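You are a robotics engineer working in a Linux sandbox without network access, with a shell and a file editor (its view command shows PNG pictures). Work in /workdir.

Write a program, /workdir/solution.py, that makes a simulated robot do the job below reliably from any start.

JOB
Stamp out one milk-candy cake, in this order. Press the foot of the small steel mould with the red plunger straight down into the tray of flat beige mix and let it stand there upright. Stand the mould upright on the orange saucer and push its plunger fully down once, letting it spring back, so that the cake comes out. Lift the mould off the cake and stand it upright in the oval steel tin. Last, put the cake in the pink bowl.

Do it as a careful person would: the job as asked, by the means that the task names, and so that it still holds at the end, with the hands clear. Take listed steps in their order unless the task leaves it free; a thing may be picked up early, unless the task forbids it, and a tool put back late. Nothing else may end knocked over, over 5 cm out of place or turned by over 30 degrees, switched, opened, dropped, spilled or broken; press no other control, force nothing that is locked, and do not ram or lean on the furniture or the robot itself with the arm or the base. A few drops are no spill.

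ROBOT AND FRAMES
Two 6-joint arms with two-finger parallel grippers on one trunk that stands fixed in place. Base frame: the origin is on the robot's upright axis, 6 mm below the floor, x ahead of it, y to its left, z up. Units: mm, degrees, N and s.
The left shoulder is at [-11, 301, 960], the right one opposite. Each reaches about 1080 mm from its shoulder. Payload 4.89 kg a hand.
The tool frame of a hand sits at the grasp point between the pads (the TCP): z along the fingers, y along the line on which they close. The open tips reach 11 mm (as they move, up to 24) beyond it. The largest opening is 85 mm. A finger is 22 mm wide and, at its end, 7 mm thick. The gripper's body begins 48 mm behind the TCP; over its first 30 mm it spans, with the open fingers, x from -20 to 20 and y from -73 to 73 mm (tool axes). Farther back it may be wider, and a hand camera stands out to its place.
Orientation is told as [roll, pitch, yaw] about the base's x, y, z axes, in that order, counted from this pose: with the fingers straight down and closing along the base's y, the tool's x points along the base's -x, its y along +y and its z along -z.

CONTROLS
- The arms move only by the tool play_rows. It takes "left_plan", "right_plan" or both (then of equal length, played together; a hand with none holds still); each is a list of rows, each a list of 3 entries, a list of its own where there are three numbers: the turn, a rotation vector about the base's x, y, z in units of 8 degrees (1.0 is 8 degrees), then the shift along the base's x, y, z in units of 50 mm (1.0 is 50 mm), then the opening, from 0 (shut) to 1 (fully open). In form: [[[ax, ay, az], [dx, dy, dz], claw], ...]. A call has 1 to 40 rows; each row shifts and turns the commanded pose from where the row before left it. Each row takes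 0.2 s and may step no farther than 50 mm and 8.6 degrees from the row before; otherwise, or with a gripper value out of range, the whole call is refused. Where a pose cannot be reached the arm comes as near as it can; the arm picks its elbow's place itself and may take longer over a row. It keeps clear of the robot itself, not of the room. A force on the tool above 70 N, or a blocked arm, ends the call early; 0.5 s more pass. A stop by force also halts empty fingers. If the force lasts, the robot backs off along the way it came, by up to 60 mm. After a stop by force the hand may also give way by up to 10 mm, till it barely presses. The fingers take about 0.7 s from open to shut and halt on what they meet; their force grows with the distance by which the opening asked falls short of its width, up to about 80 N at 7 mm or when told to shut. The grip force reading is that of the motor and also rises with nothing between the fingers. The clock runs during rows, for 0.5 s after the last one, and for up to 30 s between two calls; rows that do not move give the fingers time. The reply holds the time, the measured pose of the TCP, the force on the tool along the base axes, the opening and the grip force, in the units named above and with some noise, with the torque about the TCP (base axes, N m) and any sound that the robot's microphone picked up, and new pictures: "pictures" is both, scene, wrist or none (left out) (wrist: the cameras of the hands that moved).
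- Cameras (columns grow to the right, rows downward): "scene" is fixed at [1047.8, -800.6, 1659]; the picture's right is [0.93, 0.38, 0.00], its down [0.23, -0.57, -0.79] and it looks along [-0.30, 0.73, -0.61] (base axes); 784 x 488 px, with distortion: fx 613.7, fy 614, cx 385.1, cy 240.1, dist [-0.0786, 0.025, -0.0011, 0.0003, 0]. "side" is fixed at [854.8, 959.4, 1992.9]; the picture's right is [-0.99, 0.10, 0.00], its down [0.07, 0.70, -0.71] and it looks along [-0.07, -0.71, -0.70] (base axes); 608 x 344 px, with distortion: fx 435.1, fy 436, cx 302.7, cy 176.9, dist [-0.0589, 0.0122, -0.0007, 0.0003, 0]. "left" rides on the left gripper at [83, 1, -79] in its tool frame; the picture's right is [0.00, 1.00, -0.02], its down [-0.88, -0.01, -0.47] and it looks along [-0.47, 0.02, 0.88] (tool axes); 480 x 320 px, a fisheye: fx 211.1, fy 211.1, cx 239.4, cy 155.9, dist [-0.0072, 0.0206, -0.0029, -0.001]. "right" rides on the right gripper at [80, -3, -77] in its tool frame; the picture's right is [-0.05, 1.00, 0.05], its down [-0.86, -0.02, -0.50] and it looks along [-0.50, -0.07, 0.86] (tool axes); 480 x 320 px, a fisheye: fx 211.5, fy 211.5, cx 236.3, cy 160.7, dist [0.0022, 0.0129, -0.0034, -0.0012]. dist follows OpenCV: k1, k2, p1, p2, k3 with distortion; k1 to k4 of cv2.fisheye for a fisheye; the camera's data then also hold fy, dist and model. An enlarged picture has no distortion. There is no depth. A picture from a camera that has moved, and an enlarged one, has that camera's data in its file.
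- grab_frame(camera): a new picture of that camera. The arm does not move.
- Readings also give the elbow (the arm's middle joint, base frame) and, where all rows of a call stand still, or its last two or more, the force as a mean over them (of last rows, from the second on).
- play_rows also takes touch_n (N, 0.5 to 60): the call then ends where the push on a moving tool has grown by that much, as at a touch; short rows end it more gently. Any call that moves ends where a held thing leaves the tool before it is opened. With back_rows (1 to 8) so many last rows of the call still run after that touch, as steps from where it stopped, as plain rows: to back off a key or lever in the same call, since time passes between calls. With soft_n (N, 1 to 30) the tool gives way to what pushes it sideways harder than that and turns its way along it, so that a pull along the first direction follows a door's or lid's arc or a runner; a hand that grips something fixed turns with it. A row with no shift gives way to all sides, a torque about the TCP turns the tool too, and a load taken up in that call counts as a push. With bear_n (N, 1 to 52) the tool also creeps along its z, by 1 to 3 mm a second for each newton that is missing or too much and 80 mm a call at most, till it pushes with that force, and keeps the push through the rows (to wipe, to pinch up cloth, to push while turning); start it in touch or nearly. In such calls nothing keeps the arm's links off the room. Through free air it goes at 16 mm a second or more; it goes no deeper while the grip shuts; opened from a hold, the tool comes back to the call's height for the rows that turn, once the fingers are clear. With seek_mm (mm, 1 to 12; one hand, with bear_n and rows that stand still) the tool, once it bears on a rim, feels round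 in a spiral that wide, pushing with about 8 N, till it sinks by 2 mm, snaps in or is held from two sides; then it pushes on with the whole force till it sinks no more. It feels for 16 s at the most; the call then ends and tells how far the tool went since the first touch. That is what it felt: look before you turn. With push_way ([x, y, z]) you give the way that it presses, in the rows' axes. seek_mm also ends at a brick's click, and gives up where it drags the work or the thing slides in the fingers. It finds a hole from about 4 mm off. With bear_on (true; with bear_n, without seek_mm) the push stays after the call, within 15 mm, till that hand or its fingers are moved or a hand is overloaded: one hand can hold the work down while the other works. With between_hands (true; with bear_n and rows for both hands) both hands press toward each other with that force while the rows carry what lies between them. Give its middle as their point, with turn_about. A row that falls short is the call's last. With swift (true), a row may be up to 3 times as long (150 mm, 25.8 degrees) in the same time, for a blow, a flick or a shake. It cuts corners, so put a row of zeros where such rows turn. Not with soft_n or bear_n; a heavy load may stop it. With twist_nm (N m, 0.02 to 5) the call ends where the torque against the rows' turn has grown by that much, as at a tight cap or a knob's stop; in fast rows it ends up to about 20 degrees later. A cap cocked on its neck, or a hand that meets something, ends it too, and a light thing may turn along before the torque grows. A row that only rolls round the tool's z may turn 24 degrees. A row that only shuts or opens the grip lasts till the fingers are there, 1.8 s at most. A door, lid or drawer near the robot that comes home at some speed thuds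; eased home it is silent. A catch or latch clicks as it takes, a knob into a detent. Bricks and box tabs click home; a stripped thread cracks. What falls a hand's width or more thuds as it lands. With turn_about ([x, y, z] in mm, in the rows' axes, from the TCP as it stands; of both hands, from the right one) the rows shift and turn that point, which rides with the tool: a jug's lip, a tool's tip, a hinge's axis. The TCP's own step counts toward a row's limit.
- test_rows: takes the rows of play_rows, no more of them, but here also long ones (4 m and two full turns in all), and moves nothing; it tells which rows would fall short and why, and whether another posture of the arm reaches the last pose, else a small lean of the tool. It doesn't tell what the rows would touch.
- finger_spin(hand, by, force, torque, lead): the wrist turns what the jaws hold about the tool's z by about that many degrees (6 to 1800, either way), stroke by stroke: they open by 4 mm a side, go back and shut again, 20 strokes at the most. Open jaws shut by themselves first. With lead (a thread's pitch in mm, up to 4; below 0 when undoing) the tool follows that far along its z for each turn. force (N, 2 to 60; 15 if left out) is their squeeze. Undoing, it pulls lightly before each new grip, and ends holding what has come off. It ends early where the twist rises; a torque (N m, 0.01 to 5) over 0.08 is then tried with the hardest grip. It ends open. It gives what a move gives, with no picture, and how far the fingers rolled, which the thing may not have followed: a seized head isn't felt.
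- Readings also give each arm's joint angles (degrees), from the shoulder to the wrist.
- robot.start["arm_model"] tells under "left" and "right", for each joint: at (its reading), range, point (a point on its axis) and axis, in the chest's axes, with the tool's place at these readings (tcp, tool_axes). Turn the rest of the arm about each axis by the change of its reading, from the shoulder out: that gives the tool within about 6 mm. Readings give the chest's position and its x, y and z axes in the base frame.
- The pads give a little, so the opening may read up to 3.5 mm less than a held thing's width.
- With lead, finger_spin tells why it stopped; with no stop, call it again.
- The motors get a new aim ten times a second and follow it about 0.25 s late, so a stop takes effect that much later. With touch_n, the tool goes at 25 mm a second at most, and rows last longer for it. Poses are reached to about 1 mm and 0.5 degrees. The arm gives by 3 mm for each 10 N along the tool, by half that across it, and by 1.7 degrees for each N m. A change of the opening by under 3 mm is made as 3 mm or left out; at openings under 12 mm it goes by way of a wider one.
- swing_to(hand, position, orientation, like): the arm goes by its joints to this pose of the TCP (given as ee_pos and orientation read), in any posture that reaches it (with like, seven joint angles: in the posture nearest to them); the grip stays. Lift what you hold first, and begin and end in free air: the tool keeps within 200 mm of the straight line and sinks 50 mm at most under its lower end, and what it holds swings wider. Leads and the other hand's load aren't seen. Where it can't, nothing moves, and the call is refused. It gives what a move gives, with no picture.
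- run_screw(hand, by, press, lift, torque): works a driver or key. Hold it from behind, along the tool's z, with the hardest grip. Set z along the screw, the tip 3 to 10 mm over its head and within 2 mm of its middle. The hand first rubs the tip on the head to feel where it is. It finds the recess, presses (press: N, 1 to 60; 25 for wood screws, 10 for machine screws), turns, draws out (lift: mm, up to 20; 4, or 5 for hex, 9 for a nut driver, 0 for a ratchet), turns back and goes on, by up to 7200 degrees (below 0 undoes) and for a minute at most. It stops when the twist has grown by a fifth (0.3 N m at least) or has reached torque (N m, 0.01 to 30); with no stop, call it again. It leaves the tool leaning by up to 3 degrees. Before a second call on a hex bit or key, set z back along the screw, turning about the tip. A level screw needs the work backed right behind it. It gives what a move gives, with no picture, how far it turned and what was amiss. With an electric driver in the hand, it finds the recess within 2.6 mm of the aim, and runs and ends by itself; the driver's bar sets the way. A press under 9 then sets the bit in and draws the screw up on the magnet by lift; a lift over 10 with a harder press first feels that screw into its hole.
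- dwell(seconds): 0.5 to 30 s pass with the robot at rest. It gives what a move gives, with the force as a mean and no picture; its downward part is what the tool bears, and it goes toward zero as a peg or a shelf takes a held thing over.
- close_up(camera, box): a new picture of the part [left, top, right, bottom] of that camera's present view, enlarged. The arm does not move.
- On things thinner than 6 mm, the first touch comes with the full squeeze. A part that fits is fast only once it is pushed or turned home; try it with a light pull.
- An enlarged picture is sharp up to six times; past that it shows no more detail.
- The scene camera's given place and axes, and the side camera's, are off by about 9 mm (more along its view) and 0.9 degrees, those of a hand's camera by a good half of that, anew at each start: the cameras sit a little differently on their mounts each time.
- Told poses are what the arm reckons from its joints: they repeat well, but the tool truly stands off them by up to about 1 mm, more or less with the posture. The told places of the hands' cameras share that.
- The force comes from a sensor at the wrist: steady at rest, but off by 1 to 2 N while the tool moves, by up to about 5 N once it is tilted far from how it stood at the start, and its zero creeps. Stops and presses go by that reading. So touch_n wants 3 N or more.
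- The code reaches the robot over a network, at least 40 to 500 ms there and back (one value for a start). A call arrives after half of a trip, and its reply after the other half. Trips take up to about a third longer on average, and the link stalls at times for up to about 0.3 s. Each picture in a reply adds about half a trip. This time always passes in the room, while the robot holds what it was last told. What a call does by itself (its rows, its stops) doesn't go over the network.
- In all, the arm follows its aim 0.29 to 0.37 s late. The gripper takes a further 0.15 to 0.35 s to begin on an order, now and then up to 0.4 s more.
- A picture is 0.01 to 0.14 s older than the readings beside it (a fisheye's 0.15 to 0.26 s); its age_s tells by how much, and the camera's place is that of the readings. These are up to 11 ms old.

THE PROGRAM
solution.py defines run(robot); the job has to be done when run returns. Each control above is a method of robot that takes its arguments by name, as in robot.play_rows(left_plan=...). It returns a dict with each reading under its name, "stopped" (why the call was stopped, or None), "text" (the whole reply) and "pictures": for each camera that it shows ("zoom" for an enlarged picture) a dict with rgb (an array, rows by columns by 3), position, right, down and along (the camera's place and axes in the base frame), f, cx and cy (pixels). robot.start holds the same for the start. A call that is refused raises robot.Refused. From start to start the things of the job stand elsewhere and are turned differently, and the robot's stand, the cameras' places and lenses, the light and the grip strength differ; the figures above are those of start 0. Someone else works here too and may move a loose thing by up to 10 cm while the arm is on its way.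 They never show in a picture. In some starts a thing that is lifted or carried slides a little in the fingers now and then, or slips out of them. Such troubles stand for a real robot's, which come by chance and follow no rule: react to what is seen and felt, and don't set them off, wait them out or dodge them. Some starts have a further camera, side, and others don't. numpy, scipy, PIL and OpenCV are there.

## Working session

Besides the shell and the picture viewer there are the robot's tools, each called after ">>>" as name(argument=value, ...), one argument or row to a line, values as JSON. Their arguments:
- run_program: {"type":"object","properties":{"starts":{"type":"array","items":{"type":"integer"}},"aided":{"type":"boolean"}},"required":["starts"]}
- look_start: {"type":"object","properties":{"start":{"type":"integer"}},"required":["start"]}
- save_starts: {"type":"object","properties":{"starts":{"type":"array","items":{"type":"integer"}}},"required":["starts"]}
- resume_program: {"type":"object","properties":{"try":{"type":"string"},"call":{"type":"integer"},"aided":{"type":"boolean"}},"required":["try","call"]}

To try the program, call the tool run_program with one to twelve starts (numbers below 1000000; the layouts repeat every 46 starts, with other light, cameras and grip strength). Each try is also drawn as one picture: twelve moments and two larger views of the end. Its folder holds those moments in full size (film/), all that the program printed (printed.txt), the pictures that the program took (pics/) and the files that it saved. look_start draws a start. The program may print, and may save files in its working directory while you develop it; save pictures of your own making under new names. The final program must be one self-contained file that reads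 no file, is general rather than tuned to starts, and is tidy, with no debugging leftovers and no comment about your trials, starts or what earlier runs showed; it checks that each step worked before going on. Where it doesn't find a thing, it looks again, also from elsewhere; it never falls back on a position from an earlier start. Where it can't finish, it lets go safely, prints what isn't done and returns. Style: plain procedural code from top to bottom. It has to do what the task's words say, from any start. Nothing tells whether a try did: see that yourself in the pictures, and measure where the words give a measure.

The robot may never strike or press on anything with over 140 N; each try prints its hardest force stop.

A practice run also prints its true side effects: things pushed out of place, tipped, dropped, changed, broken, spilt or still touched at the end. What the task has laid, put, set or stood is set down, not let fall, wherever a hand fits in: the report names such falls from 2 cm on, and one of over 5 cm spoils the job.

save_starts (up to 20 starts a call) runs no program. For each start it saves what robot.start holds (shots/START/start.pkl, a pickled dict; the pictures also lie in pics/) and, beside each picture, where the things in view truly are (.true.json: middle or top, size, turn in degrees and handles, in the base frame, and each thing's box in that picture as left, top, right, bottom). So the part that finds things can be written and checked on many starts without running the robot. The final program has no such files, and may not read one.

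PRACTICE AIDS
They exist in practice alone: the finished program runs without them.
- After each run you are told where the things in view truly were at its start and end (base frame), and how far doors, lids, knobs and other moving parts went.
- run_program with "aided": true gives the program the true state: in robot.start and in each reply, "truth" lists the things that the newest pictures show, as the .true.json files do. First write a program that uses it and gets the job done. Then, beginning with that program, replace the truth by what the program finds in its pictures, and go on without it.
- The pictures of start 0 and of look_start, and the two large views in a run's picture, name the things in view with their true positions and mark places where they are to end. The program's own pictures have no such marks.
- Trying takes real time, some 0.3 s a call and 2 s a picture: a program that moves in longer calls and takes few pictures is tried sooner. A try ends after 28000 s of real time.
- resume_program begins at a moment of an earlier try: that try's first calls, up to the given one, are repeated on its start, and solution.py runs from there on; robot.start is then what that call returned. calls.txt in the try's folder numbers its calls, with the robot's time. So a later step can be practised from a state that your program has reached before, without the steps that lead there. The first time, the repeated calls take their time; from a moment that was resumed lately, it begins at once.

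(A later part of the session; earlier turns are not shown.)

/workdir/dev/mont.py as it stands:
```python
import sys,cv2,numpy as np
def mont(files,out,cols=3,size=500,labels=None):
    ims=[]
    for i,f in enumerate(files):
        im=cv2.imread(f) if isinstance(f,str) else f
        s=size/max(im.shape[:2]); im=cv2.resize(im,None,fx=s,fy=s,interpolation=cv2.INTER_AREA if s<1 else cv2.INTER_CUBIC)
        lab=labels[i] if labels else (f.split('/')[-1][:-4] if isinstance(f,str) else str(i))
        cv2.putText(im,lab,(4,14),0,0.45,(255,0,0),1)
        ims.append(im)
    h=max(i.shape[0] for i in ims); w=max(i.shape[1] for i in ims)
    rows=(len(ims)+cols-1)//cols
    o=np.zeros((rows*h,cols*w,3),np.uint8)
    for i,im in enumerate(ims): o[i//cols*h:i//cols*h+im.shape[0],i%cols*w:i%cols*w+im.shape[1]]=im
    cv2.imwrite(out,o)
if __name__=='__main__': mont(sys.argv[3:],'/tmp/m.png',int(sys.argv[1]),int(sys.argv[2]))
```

```bash
cd /workdir && sed -n 1,520p solution.py
```

```text
"""Stamp out one milk-candy cake with the polvoron mould and put it in the pink bowl.

Units are mm, degrees and N, in the base frame. Sizes of things are nominal and are multiplied by
the scale of the workplace, which is measured on the mould's knob.
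"""
from functools import cache
from itertools import combinations, product, repeat
from types import SimpleNamespace

import cv2
import numpy as np
from scipy.ndimage import gaussian_filter1d
from scipy.spatial.transform import Rotation

HANDS = ('left', 'right')
OTHER_HAND = {'left': 'right', 'right': 'left'}
SIDE = {'left': -1.0, 'right': 1.0}
UP = np.array([0.0, 0.0, 1.0])
TRIES = 8
EDGE_WAYS = 18
LEAST_MATCH, LEAST_CAKE_MATCH, LEAST_MOULD_MATCH = 0.42, 0.62, 0.22

# The arms. "Swing" is the tool's heading off the plane of its arm; the last joint can't pass a swing of 0.
UPPER_ARM, FOREARM, WRIST_ASIDE, WRIST_LINK, HAND_LENGTH = 425.0, 392.0, 134.0, 100.0, 242.0
SHORTEST_SPAN, LONGEST_SPAN = 185.0, 813.0
TWIST_RANGE, MOST_FOLD = (7.5, 352.5), 0.8
SWINGS = [*range(14, 135, 6), *range(346, 225, -6)]
FINGERS_DOWN = np.diag([1.0, -1.0, -1.0])
CAMERA_MOUNT = np.array([82.0, 0.0, -78.0])
CLEAR_SIGHT = np.array([-0.375, 0.0, 0.927])
FULL_OPENING, LOOK_OPENING, STEM_OPENING, TIGHT_OPENING = 85.0, 70.0, 48.0, 32.0
STEM_CROSSING = 15.0
# Angles between the fingers and a toppled mould's stem that clear its bar; below 0 the camera is on the foot's side.
RIGHTING_SLANTS, OTHER_SLANTS = (62, 68, 74), (85, 100, 115, -62, -74, -85, -100, -115)
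SURVEY_Z, TRAVEL_HEIGHT, CARRY_HEIGHT, OVER_BOWL_HEIGHT = 1280.0, 170.0, 145.0, 105.0

# The things. Axes are half axes.
COUNTER_HEIGHT = 927.0
WHOLE_COUNTER = np.array([700.0, 0.0, 0.0]), 1200
FOOT_AXES, FOOT_HEIGHT = (28.0, 21.5), 29.5
STEM_WIDTH = 19.0
BAR_AXES, BAR_HEIGHT = (29.5, 5.2), 89.0
KNOB_RADIUS, KNOB_HEIGHT, MOULD_HEIGHT = 12.37, 109.5, 114.0
PLUNGER_TRAVEL = 12.7
CAKE_AXES, CAKE_HEIGHT, DENTING_FORCE = (22.2, 17.1), 13.5, 7.0
TIN_BOTTOM_AXES = (60.0, 38.0)
BOWL_PROFILE = (0, 30, 42, 50, 57, 61, 66, 70, 71), (6, 6, 10, 16, 26, 36, 59, 59, 0)
# The rim's axes and height, the floor's height and share of the width, and the sizes that the vessel comes in.
VESSELS = {
    'bowl': SimpleNamespace(axes=(68.5, 68.5), rim=59.0, floor=6.0, flat=0.5, sizes=(0.98, 1.0, 1.02)),
    'saucer': SimpleNamespace(axes=(75.0, 75.0), rim=18.0, floor=5.5, flat=0.55, sizes=np.arange(0.9, 1.11, 0.02)),
    'tray': SimpleNamespace(axes=(88.5, 73.0), rim=32.0, floor=18.5, flat=0.85, sizes=(1.0,)),
    'tin': SimpleNamespace(axes=(71.0, 46.5), rim=38.0, floor=4.0, flat=0.75, sizes=(0.98, 1.02)),
}
CAKE = SimpleNamespace(axes=CAKE_AXES, rim=CAKE_HEIGHT, floor=0.0, sizes=(0.94, 0.97, 1.0, 1.03, 1.06))
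SHAPES = dict(VESSELS, cake=CAKE)

# What the program knows about the robot and the counter as it goes.
world = SimpleNamespace()


class Stuck(Exception):
    """The job cannot be finished."""


class Mishap(Exception):
    """A step went wrong and can be tried again."""


# ---------------------------------------------------------------- pictures

def unit(vector):
    return np.asarray(vector, float) / np.linalg.norm(vector)


def level(heading):
    """The level unit vector with this heading."""
    return np.array([np.cos(np.radians(heading)), np.sin(np.radians(heading)), 0.0])


def wrap(angle, period=360.0):
    return (angle + period / 2) % period - period / 2


def apart(a, b):
    """Distance between two places, seen from above."""
    return np.hypot(a[..., 0] - b[..., 0], a[..., 1] - b[..., 1])


def bearing(origin, place):
    return np.degrees(np.arctan2(place[1] - origin[1], place[0] - origin[0]))


def in_working_range(places):
    return np.minimum(*(apart(places, world.base[hand]) for hand in HANDS)) < 1150


def above_counter(place, height):
    return np.array([place[0], place[1], world.counter + height])


def project(cam, points):
    """Pixels of points; those that the lens can't see fall far outside the picture."""
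    offset = np.asarray(points, float) - cam['position']
    x, y, z = offset @ cam['right'], offset @ cam['down'], offset @ cam['along']
    off_axis = np.hypot(x, y) + 1e-9
    angle = np.arctan2(off_axis, z)
    if cam.get('model') == 'fisheye':
        bent = angle * np.polyval([*cam['dist'][::-1], 1.0], angle ** 2) / off_axis
        u, v, limit = x * bent, y * bent, 1.08
    else:
        u, v, limit = x / np.maximum(z, 1.0), y / np.maximum(z, 1.0), 1.2
        if cam.get('model') == 'radial':
            k1, k2, p1, p2, k3 = cam['dist']
            r2 = u * u + v * v
            gain = 1 + k1 * r2 + k2 * r2 ** 2 + k3 * r2 ** 3
            u, v, limit = (u * gain + 2 * p1 * u * v + p2 * (r2 + 2 * u * u),
                           v * gain + p1 * (r2 + 2 * v * v) + 2 * p2 * u * v, 0.95)
    pixels = np.stack([cam['cx'] + cam['f'] * u, cam['cy'] + cam.get('fy', cam['f']) * v], -1)
    return np.where((angle < limit)[..., None], pixels, -1e4)


def sample(cam, points):
    """The picture's colours at a grid of points, and which of the points are in view."""
    pixels = project(cam, points).astype(np.float32)
    rows, columns = cam['rgb'].shape[:2]
    seen = (pixels >= 0).all(-1) & (pixels[..., 0] <= columns - 1) & (pixels[..., 1] <= rows - 1)
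    image = cv2.remap(cam['rgb'].astype(np.float32), pixels, None, cv2.INTER_LINEAR, borderMode=cv2.BORDER_REPLICATE)
    return image, seen


def top_view(cam, centre, half, pitch):
    """The picture laid out on the level plane through centre: colours, what is in view, and places."""
    steps = np.arange(-int(half / pitch), int(half / pitch) + 1) * pitch
    x, y = np.meshgrid(steps, steps)
    places = centre + np.stack([x, y, 0 * x], -1)
    return (*sample(cam, places), places)


def at_height(cam, point, z):
    """Where the camera's line of sight through point has the height z."""
    line = point - cam['position']
    return cam['position'] + line * (z - cam['position'][2]) / line[2]


def balanced(cam, white=None):
    """The picture with its colours divided by that of the tiles, which fill most of any wide view."""
    rgb = cam['rgb'].astype(np.float32)
    if white is None:
        high, low = rgb.max(2), rgb.min(2)
        pale = (high > 60) & (low > 0.55 * high)
        unclipped = rgb[pale & (high < 250)]
        white = 180.0
        if len(unclipped) > 200:
            white = np.median(unclipped / unclipped.mean(1, keepdims=True), 0) * np.median(rgb[pale].mean(1))
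    return dict(cam, rgb=rgb / white, white=white)


def colour_mask(image, name):
    """Where a balanced picture has the colour of the named thing."""
    hue, saturation, value = cv2.split(cv2.cvtColor(image, cv2.COLOR_RGB2HSV))
    hue = wrap(hue)
    if name == 'knob':
        mask = (hue > -20) & (hue < 12) & (saturation > 0.57) & (value > 0.15)
    elif name == 'reddish':
        mask = (hue > -30) & (hue < 14) & (saturation > 0.36) & (value > 0.15)
    elif name == 'bowl':
        mask = (hue > -40) & (hue < -2) & (saturation > 0.2) & (saturation < 0.56) & (value > 0.25)
    elif name == 'saucer':
        mask = (hue > 16) & (hue < 48) & (saturation > 0.3) & (value > 0.25)
    elif name == 'tray':
        mask = (hue > 24) & (hue < 64) & (saturation > 0.2) & (saturation < 0.68) & (value > 0.35)
    elif name == 'cake':
        mask = (hue > 12) & (hue < 90) & (saturation > 0.08) & (saturation < 0.75) & (value > 0.3)
        mask |= image.min(2) > 0.85
    elif name == 'tin':
        mask = (saturation < 0.25) & (value > 0.3)
    else:
        mask = (saturation > 0.3) & (value > 0.4)
    return mask.astype(np.float32)


def edge_layers(image, seen):
    """For each of EDGE_WAYS directions, how clearly an edge runs across it at each pixel, from 0 to 1."""
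    tone = cv2.GaussianBlur(np.log(image + 0.15), (0, 0), 0.8)
    gx, gy = cv2.Sobel(tone, -1, 1, 0, scale=0.125), cv2.Sobel(tone, -1, 0, 1, scale=0.125)
    xx, yy, xy = (cv2.GaussianBlur(part.mean(2), (0, 0), 1.0) for part in (gx * gx, gy * gy, gx * gy))
    strength = np.hypot(xx - yy, 2 * xy) / (xx + yy + 0.02 ** 2) * cv2.erode(seen.astype(np.float32), np.ones((5, 5)))
    double_angle = np.arctan2(2 * xy, xx - yy)
    ways = np.arange(EDGE_WAYS) * np.pi / EDGE_WAYS
    return [strength * np.maximum(np.cos(double_angle - 2 * float(way)), 0) ** 6 for way in ways]


def outline(axes, yaw, square=False, count=96, facing=None):
    """Points on an oval or a rectangle, or on its half that faces a heading, and the angles of their normals."""
    turn = (np.arange(count) + 0.5) * 2 * np.pi / count
    if facing is not None:
        turn = turn[np.abs(wrap(np.degrees(turn) + yaw - facing)) < 105]
    x, y = np.cos(turn), np.sin(turn)
    normal = np.arctan2(y / axes[1], x / axes[0])
    if square:
        normal = np.round(turn / (np.pi / 2)) * np.pi / 2
        x, y = np.array([x, y]) / np.maximum(np.abs(x), np.abs(y))
    points = np.outer(x * axes[0], level(yaw)) + np.outer(y * axes[1], level(yaw + 90))
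    return points, normal + np.radians(yaw)


def mean_around(layers, offsets, reach):
    """For each pixel within reach of the middle, the mean of the layers, each read at its offset from that pixel."""
    width = 2 * reach + 1
    total = np.zeros((width, width), np.float32)
    for layer, offset in zip(layers, np.round(offsets[:, :2]).astype(int)):
        column, row = offset + len(layer) // 2 - reach
        total += layer[row:row + width, column:column + width]
    return total / len(offsets)


def edge_match(layers, points, normal, reach):
    """How well the edges follow an outline, given in pixels, about each pixel within reach of the middle."""
    ways = np.round(normal / np.pi * EDGE_WAYS).astype(int) % EDGE_WAYS
    return mean_around([layers[way] for way in ways], points, reach)


def match_shape(cam, name, near, within, pitch, sizes=None, facing=None):
    """The best match of a vessel's or the cake's outline and colour in a balanced picture; scores run from 0 to 1."""
    shape = SHAPES[name]
    floor = floor_under(near) if name == 'cake' else above_counter(near, shape.floor * world.scale)
    axes, reach = np.array(shape.axes) * world.scale / pitch, int(within / pitch)
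    half = within + 1.8 * axes[0] * pitch
    image, seen, places = top_view(cam, floor + UP * (shape.rim - shape.floor) * world.scale, half, pitch)
    rim_edges = edge_layers(image, seen)
    bottom_edges = edge_layers(*top_view(cam, above_counter(near, 2.0), half, pitch)[:2]) if name == 'tin' else None
    colour, any_colour = (cv2.GaussianBlur(colour_mask(image, kind) * seen, (0, 0), axes[1] / 15)
                          for kind in (name, 'any'))
    border = len(image) // 2 - reach
    places = places[border:-border, border:-border]
    allowed = (apart(places, near) <= within) & in_working_range(places)
    for other in (VESSELS.keys() - {name} if name in VESSELS else {'mould'}) & world.things.keys():
        allowed &= apart(places, world.things[other].place) > (50 if name in VESSELS else 30)
    best = None
    for size, yaw in product(shape.sizes if sizes is None else sizes, range(0, 180, 180 if axes[0] == axes[1] else 4)):
        score = edge_match(rim_edges, *outline(axes * size, yaw, name == 'tray', facing=facing), reach)
        ring = outline(axes * size, yaw, name == 'tray', 12, facing)[0]
        inside = np.r_[0.75 * ring, 0.35 * ring[::2]]
        share = mean_around(repeat(colour), inside, reach)
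        if name == 'tin':
            bottom = outline(np.array(TIN_BOTTOM_AXES) * world.scale * size / pitch, yaw)
            score = 0.6 * score + 0.4 * edge_match(bottom_edges, *bottom, reach)
            coloured = mean_around(repeat(any_colour), inside, reach)
            score *= np.clip(share / 0.6, 0, 1) * np.clip(1.1 - 2 * coloured, 0, 1)
        elif name == 'cake':
            score *= np.clip(share / 0.6, 0, 1)
        else:
            score *= np.clip((share - mean_around(repeat(colour), 1.17 * ring, reach)) / 0.25, 0, 1)
        score *= allowed
        peak = np.unravel_index(score.argmax(), score.shape)
        if best is None or score[peak] > best.score:
            best = SimpleNamespace(place=np.r_[places[peak][:2], floor[2]], yaw=yaw, size=size, score=score[peak])
    return best


def knob_candidates(cam, near, within, height):
    """Places of the red spots in a balanced picture that are as big as the knob, the most like it first."""
    pitch = 1.5
    image, seen, places = top_view(cam, above_counter(near, height), within, pitch)
    reddish = colour_mask(image, 'reddish') * seen
    radius = KNOB_RADIUS * world.scale / pitch
    spots = []
    for mask in (colour_mask(image, 'knob') * seen, reddish):
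        mask = cv2.morphologyEx(mask.astype(np.uint8), cv2.MORPH_CLOSE, np.ones((3, 3)))
        for contour in cv2.findContours(mask, cv2.RETR_EXTERNAL, cv2.CHAIN_APPROX_NONE)[0]:
            narrow, wide = (np.sort(cv2.minAreaRect(contour)[1]) + 1) / (2 * radius)
            column, row = contour[:, 0].mean(0).round().astype(int)
            if narrow < 0.25 or not 0.6 < wide < 2.0 or not in_working_range(places[row, column]):
                continue
            area = cv2.contourArea(contour) + len(contour) / 2
            red_nearby = reddish[max(0, row - 20):row + 21, max(0, column - 20):column + 21].sum() / area - 1
            fullness = area / (np.pi * narrow * wide * radius ** 2)
            unlike = abs(narrow - 1) + 0.5 * abs(wide - 1.15) + abs(fullness - 1) + min(abs(red_nearby) / 2, 0.8)
            spots.append((unlike, places[row, column]))
    distinct = []
    for unlike, place in sorted(spots, key=lambda spot: spot[0]):
        if unlike < 1.7 and all(apart(place, other) > 20 for other in distinct):
            distinct.append(place)
    return distinct


def edge_along(image, starts, directions, span):
    """How many pixels from each start, along its direction, the colour changes most steeply."""
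    steps = np.arange(-span, span + 0.1, 0.25)
    pixels = (starts[:, None] + steps[:, None] * directions[:, None]).astype(np.float32)
    profiles = cv2.remap(cv2.GaussianBlur(image, (0, 0), 1.0), pixels, None, cv2.INTER_CUBIC)
    slope = np.linalg.norm(np.gradient(profiles, axis=1), axis=2)
    weight = np.maximum(slope - 0.7 * slope.max(1, keepdims=True), 1e-9)
    return weight @ steps / weight.sum(1)


def knob_outline(cam, guess):
    """The knob's middle and outline on the plane through guess that faces the camera, or None."""
    pitch, half = 0.25, 35.0
    sight = unit(guess - cam['position'])
    across = unit(np.cross(cam['down'], sight))
    plane = np.array([across, np.cross(sight, across)])
    steps = np.arange(-half, half, pitch)
    image, seen = sample(cam, guess + np.stack(np.meshgrid(steps, steps), -1) @ plane)
    well_in_view = cv2.erode(seen.astype(np.uint8), np.ones((11, 11))) > 0
    for colour in ('knob', 'reddish'):
        mask = cv2.morphologyEx((colour_mask(image, colour) * seen).astype(np.uint8), cv2.MORPH_OPEN, np.ones((3, 3)))
        contours = cv2.findContours(mask, cv2.RETR_EXTERNAL, cv2.CHAIN_APPROX_NONE)[0]
        for contour in sorted(contours, key=cv2.contourArea, reverse=True)[:3]:
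            hull = cv2.convexHull(contour)
            filled = cv2.fillPoly(np.zeros_like(mask), [hull], 1)
            rim = cv2.findContours(filled, cv2.RETR_EXTERNAL, cv2.CHAIN_APPROX_NONE)[0][0][:, 0]
            uncut = well_in_view[rim[:, 1], rim[:, 0]]
            whole = uncut.mean() > 0.58 and 4 < rim.min() and rim.max() < len(steps) - 5
            wide = max(cv2.minAreaRect(hull)[1]) * pitch / (2 * KNOB_RADIUS * world.scale)
            if whole and 0.5 < wide < 1.8 and cv2.contourArea(contour) > 0.85 * cv2.contourArea(hull):
                outward = rim - rim.mean(0)
                outward /= np.linalg.norm(outward, axis=1, keepdims=True)
                rim = rim + outward * edge_along(image, rim, outward, 4)[:, None]
                middle, sides, _ = cv2.fitEllipse(rim[uncut].astype(np.float32))
                return guess + (np.array(middle) * pitch - half) @ plane, np.sort(sides) * pitch / 2
    return None


def mould_yaw(cam, foot):
    """The heading of the cross bar of a mould that stands at foot."""
    pitch, reach = 0.6, 3
    bar_edges, foot_edges = (edge_layers(*top_view(cam, foot + UP * height * world.scale, 40, pitch)[:2])
                             for height in (BAR_HEIGHT, FOOT_HEIGHT))
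    arm = np.linspace(14, BAR_AXES[0] - 1, 12)
    sides = [(along, across, 90) for along in np.r_[-arm, arm] for across in (-BAR_AXES[1], BAR_AXES[1])]
    ends = [(along, across, 0) for along in (-BAR_AXES[0], BAR_AXES[0]) for across in np.linspace(-4, 4, 8)]
    along, across, normal = np.transpose(sides + ends)
    scores = []
    for yaw in range(180):
        bar = (np.outer(along, level(yaw)) + np.outer(across, level(yaw + 90))) * world.scale / pitch
        score = (0.6 * edge_match(bar_edges, bar, np.radians(yaw + normal), reach)
                 + 0.4 * edge_match(foot_edges, *outline(np.array(FOOT_AXES) * world.scale / pitch, yaw), reach))
        scores.append(float(score.max()))
    return float(gaussian_filter1d(scores, 2.0, mode='wrap').argmax())


def mould_outline(sights):
    """Points on the mould's outline along each of many lines of sight, and the way it runs there, in its own axes."""
    arm = np.linspace(13, BAR_AXES[0] - 2, 4)
    parts = [(UP, (STEM_WIDTH / 2, STEM_WIDTH / 2, 0), np.outer(np.linspace(FOOT_HEIGHT + 4, BAR_HEIGHT - 6, 10), UP)),
             (UP, (*FOOT_AXES, 0), np.outer(np.linspace(3, FOOT_HEIGHT - 3, 7), UP)),
             (level(0), (0, BAR_AXES[1], 2.5), np.outer(np.r_[-arm, arm], level(0)) + UP * (BAR_HEIGHT - 1))]
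    rim, normal = outline(FOOT_AXES, 0, count=20)
    points = [np.tile(rim + UP * height, (len(sights), 1, 1)) for height in (0, FOOT_HEIGHT)]
    runs = 2 * [level(np.degrees(angle) + 90) for angle in normal]
    for run, half_axes, middles in parts:
        side = np.cross(run, sights)[:, None] * half_axes
        side *= half_axes / np.linalg.norm(side, axis=2, keepdims=True)
        points += [middles - side, middles + side]
        runs += 2 * len(middles) * [run]
    return (np.concatenate(points, 1) - UP * KNOB_HEIGHT) * world.scale, np.array(runs)


def mould_match(cam, edges, knobs, turns):
    """How well a picture's edges follow the outline of each of many moulds, given by their knobs and their turns."""
    points, runs = mould_outline(turns.apply(knobs - cam['position'], inverse=True))
    here, onward = project(cam, knobs[:, None] + [points, points + runs] @ turns.inv().as_matrix())
    normal = np.arctan2(onward[..., 0] - here[..., 0], here[..., 1] - onward[..., 1])
    pixels = np.clip(np.round(here).astype(int), 0, np.array(edges.shape[:0:-1]) - 1)
    return edges[np.round(normal / np.pi * EDGE_WAYS).astype(int) % EDGE_WAYS, pixels[..., 1], pixels[..., 0]].mean(1)


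def mould_axis(cams, knob):
    """The knob's place, the way from the foot to it, and how well that matches the pictures, however the mould lies."""
    within_border = np.pad(np.ones(np.subtract(cams[0]['rgb'].shape[:2], 2)), 1)
    edges = [np.array(edge_layers(cam['rgb'], within_border)) for cam in cams]
    scatter = np.random.default_rng(0).standard_normal
    turns = Rotation.from_quat(scatter((30000, 4)))
    foot_heights = knob[2] - world.counter - turns.apply(UP)[:, 2] * KNOB_HEIGHT * world.scale
    turns = turns[(foot_heights > -8) & (foot_heights < 130)]
    knobs = np.tile(knob, (len(turns), 1))
    for spread in (0.0, 2.0, 1.5, 1.0, 0.7, 0.4):
        turns = turns * Rotation.from_rotvec(spread * scatter(knobs.shape) * (1.5, 1.5, 6.0), degrees=True)
        knobs = knobs + spread / 2 * scatter(knobs.shape)
        scores = np.mean([mould_match(*view, knobs, turns) for view in zip(cams, edges)], 0)
        scores -= 0.005 * np.linalg.norm(knobs - knob, axis=1)
        best = np.repeat(np.argsort(-scores)[:80], 30)
        knobs, turns = knobs[best], turns[best]
    return knobs[0], turns[0].apply(UP), scores.max()


def finger_tip(opening):
    """How far the finger tips reach beyond the TCP at this opening."""
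    return np.sqrt(57.5 ** 2 - (opening / 2 - 5.6) ** 2) - 33.0


def pad_outline(opening):
    """Points on the pads' outline as the hand's camera sees it, and the outward way at each, in tool axes."""
    tip, edges = finger_tip(opening), []
    for side in (-1, 1):
        face = side * opening / 2
        edges += [((-11.0, face, z), (0, -side, 0)) for z in np.linspace(tip - 35, tip - 6, 14)]
        edges += [((x, face, tip), (0, -side, 0)) for x in np.linspace(-6, 6, 10)]
        edges += [((9.6, face + side * y, tip - 1.0), (1, 0, 0)) for y in np.linspace(1, 6, 10)]
        edges += [((-11.0, face + side * y, tip - 37.5), (0, 0, -1)) for y in np.linspace(0.8, 2.5, 5)]
    return np.array(edges, float).transpose(1, 0, 2)


def camera_error(cam, tcp, axes, opening):
    """The error of a hand camera's told place in tool axes, from where it sees the pads; None if they aren't clear."""
    points, outward = pad_outline(opening) @ axes.T
    tone = dict(cam, rgb=cv2.GaussianBlur(np.minimum(cam['rgb'].mean(2), 0.8), (0, 0), 1.2))
    error = np.zeros(3)
    for span, count, width in ((13.0, 53, 0.8), (0.6, 13, 0.3)):
        steps, depths = np.linspace(-span, span, count), np.linspace(-1, 1, 19) * max(1.5 * span, 2.0)
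        tries = error + np.stack(np.meshgrid(steps, steps, depths), -1) @ [cam['right'], cam['down'], cam['along']]
        shifted = tcp + points - tries[..., None, :]
        outer, inner = (sample(tone, (shifted + step * outward).reshape(count * count, -1, 3))[0]
                        for step in (width, -width))
        contrast = (outer - inner).reshape(-1, len(points))
        best = contrast.sum(1).argmax()
        error = tries.reshape(-1, 3)[best]
    return error @ axes if np.median(contrast[best]) > 0.15 else None


def clutter(cam, spot):
    """Under 1 where a balanced picture shows only tiles and known vessels around a spot; more the less it does."""
    image, seen, places = top_view(cam, spot, 75, 2.5)
    near = (apart(places, spot) < 65) & (np.min([out_from_middle(name, places) for name in VESSELS], 0) > 1.3)
    if not seen[near].all() or (image[near].max(1) < 0.2).any():
        return 2.0
    tone = cv2.morphologyEx(cv2.GaussianBlur(np.log(image + 0.15), (0, 0), 0.7), cv2.MORPH_CLOSE, np.ones((5, 5)))
    detail = np.abs(tone - cv2.GaussianBlur(tone, (0, 0), 3.0)).max(2)
    return float(np.percentile(detail[near], 97) / 0.03 + 20 * colour_mask(image, 'any')[near].mean())


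# ---------------------------------------------------------------- arms

def pose(hand, tcp, heading, tilt, bank=0.0):
    """The pose in which the tool, camera on top, leans forward along heading by tilt and to the left by bank."""
    axes = Rotation.from_euler('ZXY', [heading, bank, -tilt], degrees=True).as_matrix() @ FINGERS_DOWN
    return SimpleNamespace(hand=hand, tcp=np.asarray(tcp, float), heading=heading, tilt=tilt, bank=bank, axes=axes)


def pose_with_axes(hand, tcp, axes):
    heading, bank, pitch = Rotation.from_matrix(axes @ FINGERS_DOWN).as_euler('ZXY', degrees=True)
    return pose(hand, tcp, heading, -pitch, bank)


def moved(start, offset):
    return SimpleNamespace(**dict(vars(start), tcp=start.tcp + offset))


def lifted(start, height):
    """The pose straight above or below, at this height over the counter."""
    return moved(start, UP * (world.counter + height - start.tcp[2]))


def drawn_back(start, distance):
    return moved(start, -distance * start.axes[:, 2])


def arm_plane(hand, point, aside):
    """The heading of the arm's plane when a point of its hand lies so far to the left of that plane."""
    base = world.base[hand]
    return bearing(base, point) - np.degrees(np.arcsin(np.clip(aside / apart(point, base), -1, 1)))


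def swung(hand, tcp, swing, tilt, bank=0.0):
    """The pose with this swing."""
    aside = SIDE[hand] * WRIST_ASIDE + HAND_LENGTH * pose(hand, tcp, swing, tilt, bank).axes[1, 2]
    return pose(hand, tcp, arm_plane(hand, tcp, aside) + swing, tilt, bank)


def hand_pose(hand):
    """The hand's measured pose."""
    turn = Rotation.from_euler('xyz', world.reading[hand + '_orientation'], degrees=True)
    return pose_with_axes(hand, world.reading[hand + '_ee_pos'], turn.as_matrix() @ np.diag([-1.0, 1.0, -1.0]))


def posture(goal):
    """How the arm stands at a pose.

    The twist is the angle of its last joint, which goes along with the swing. The fold tells how far the
    fingers point sideways toward the forearm.
    """
    base, side, fingers = world.base[goal.hand], SIDE[goal.hand], goal.axes[:, 2]
    wrist = goal.tcp - HAND_LENGTH * fingers
    plane = arm_plane(goal.hand, wrist, side * WRIST_ASIDE)
    forward, aside = level(plane), side * WRIST_ASIDE * level(plane + 90)
    link = unit((fingers @ forward) * UP - fingers[2] * forward)
    forearm_end = wrist - WRIST_LINK * link - aside
    ahead, rise = (forearm_end - base) @ forward, forearm_end[2] - base[2]
    span = np.hypot(ahead, rise)
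    cosine = (span ** 2 + UPPER_ARM ** 2 - FOREARM ** 2) / (2 * span * UPPER_ARM)
    lift = np.arctan2(rise, ahead) + np.arccos(np.clip(cosine, -1, 1))
    elbow = base + UPPER_ARM * (np.cos(lift) * forward + np.sin(lift) * UP)
    swing = (goal.heading - plane) % 360
    twist = swing + wrap(bearing((0, 0), link @ goal.axes) - swing)
    fold = -fingers @ aside / WRIST_ASIDE
    return SimpleNamespace(swing=swing, twist=twist, fold=fold, link=link, forward=forward, ahead=ahead, span=span,
                           joints=np.array([elbow + aside, elbow, forearm_end, forearm_end + aside, wrist]))


def wrist_allows(arm):
    return TWIST_RANGE[0] < arm.twist < TWIST_RANGE[1] and arm.fold < MOST_FOLD


def within_reach(goal):
    """The pose, turned, stood steeper and shifted toward the arm's base or away from it as far as the arm needs."""
    for _ in range(60):
        arm = posture(goal)
        if wrist_allows(arm):
            break
        turn, share = np.sign(np.clip(arm.twist, *TWIST_RANGE) - arm.twist), 1.0 if arm.fold < MOST_FOLD else 0.99
        goal = pose(goal.hand, goal.tcp, goal.heading + turn / 2, share * goal.tilt, share * goal.bank)
    span = np.clip(arm.span, SHORTEST_SPAN, LONGEST_SPAN)
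    ahead = np.sqrt(max(span ** 2 - arm.span ** 2 + arm.ahead ** 2, 0.0))
    return moved(goal, arm.forward * (ahead - arm.ahead))


def play(hand, steps, **limits):
    """Play steps of (turn, shift) at the hand's present opening. Returns whether the hand was stopped."""
```

```bash
cd /workdir && python3 dev/mont.py 3 640 runs/032_start*/film/11_*.png
```

```text
(no output)
```

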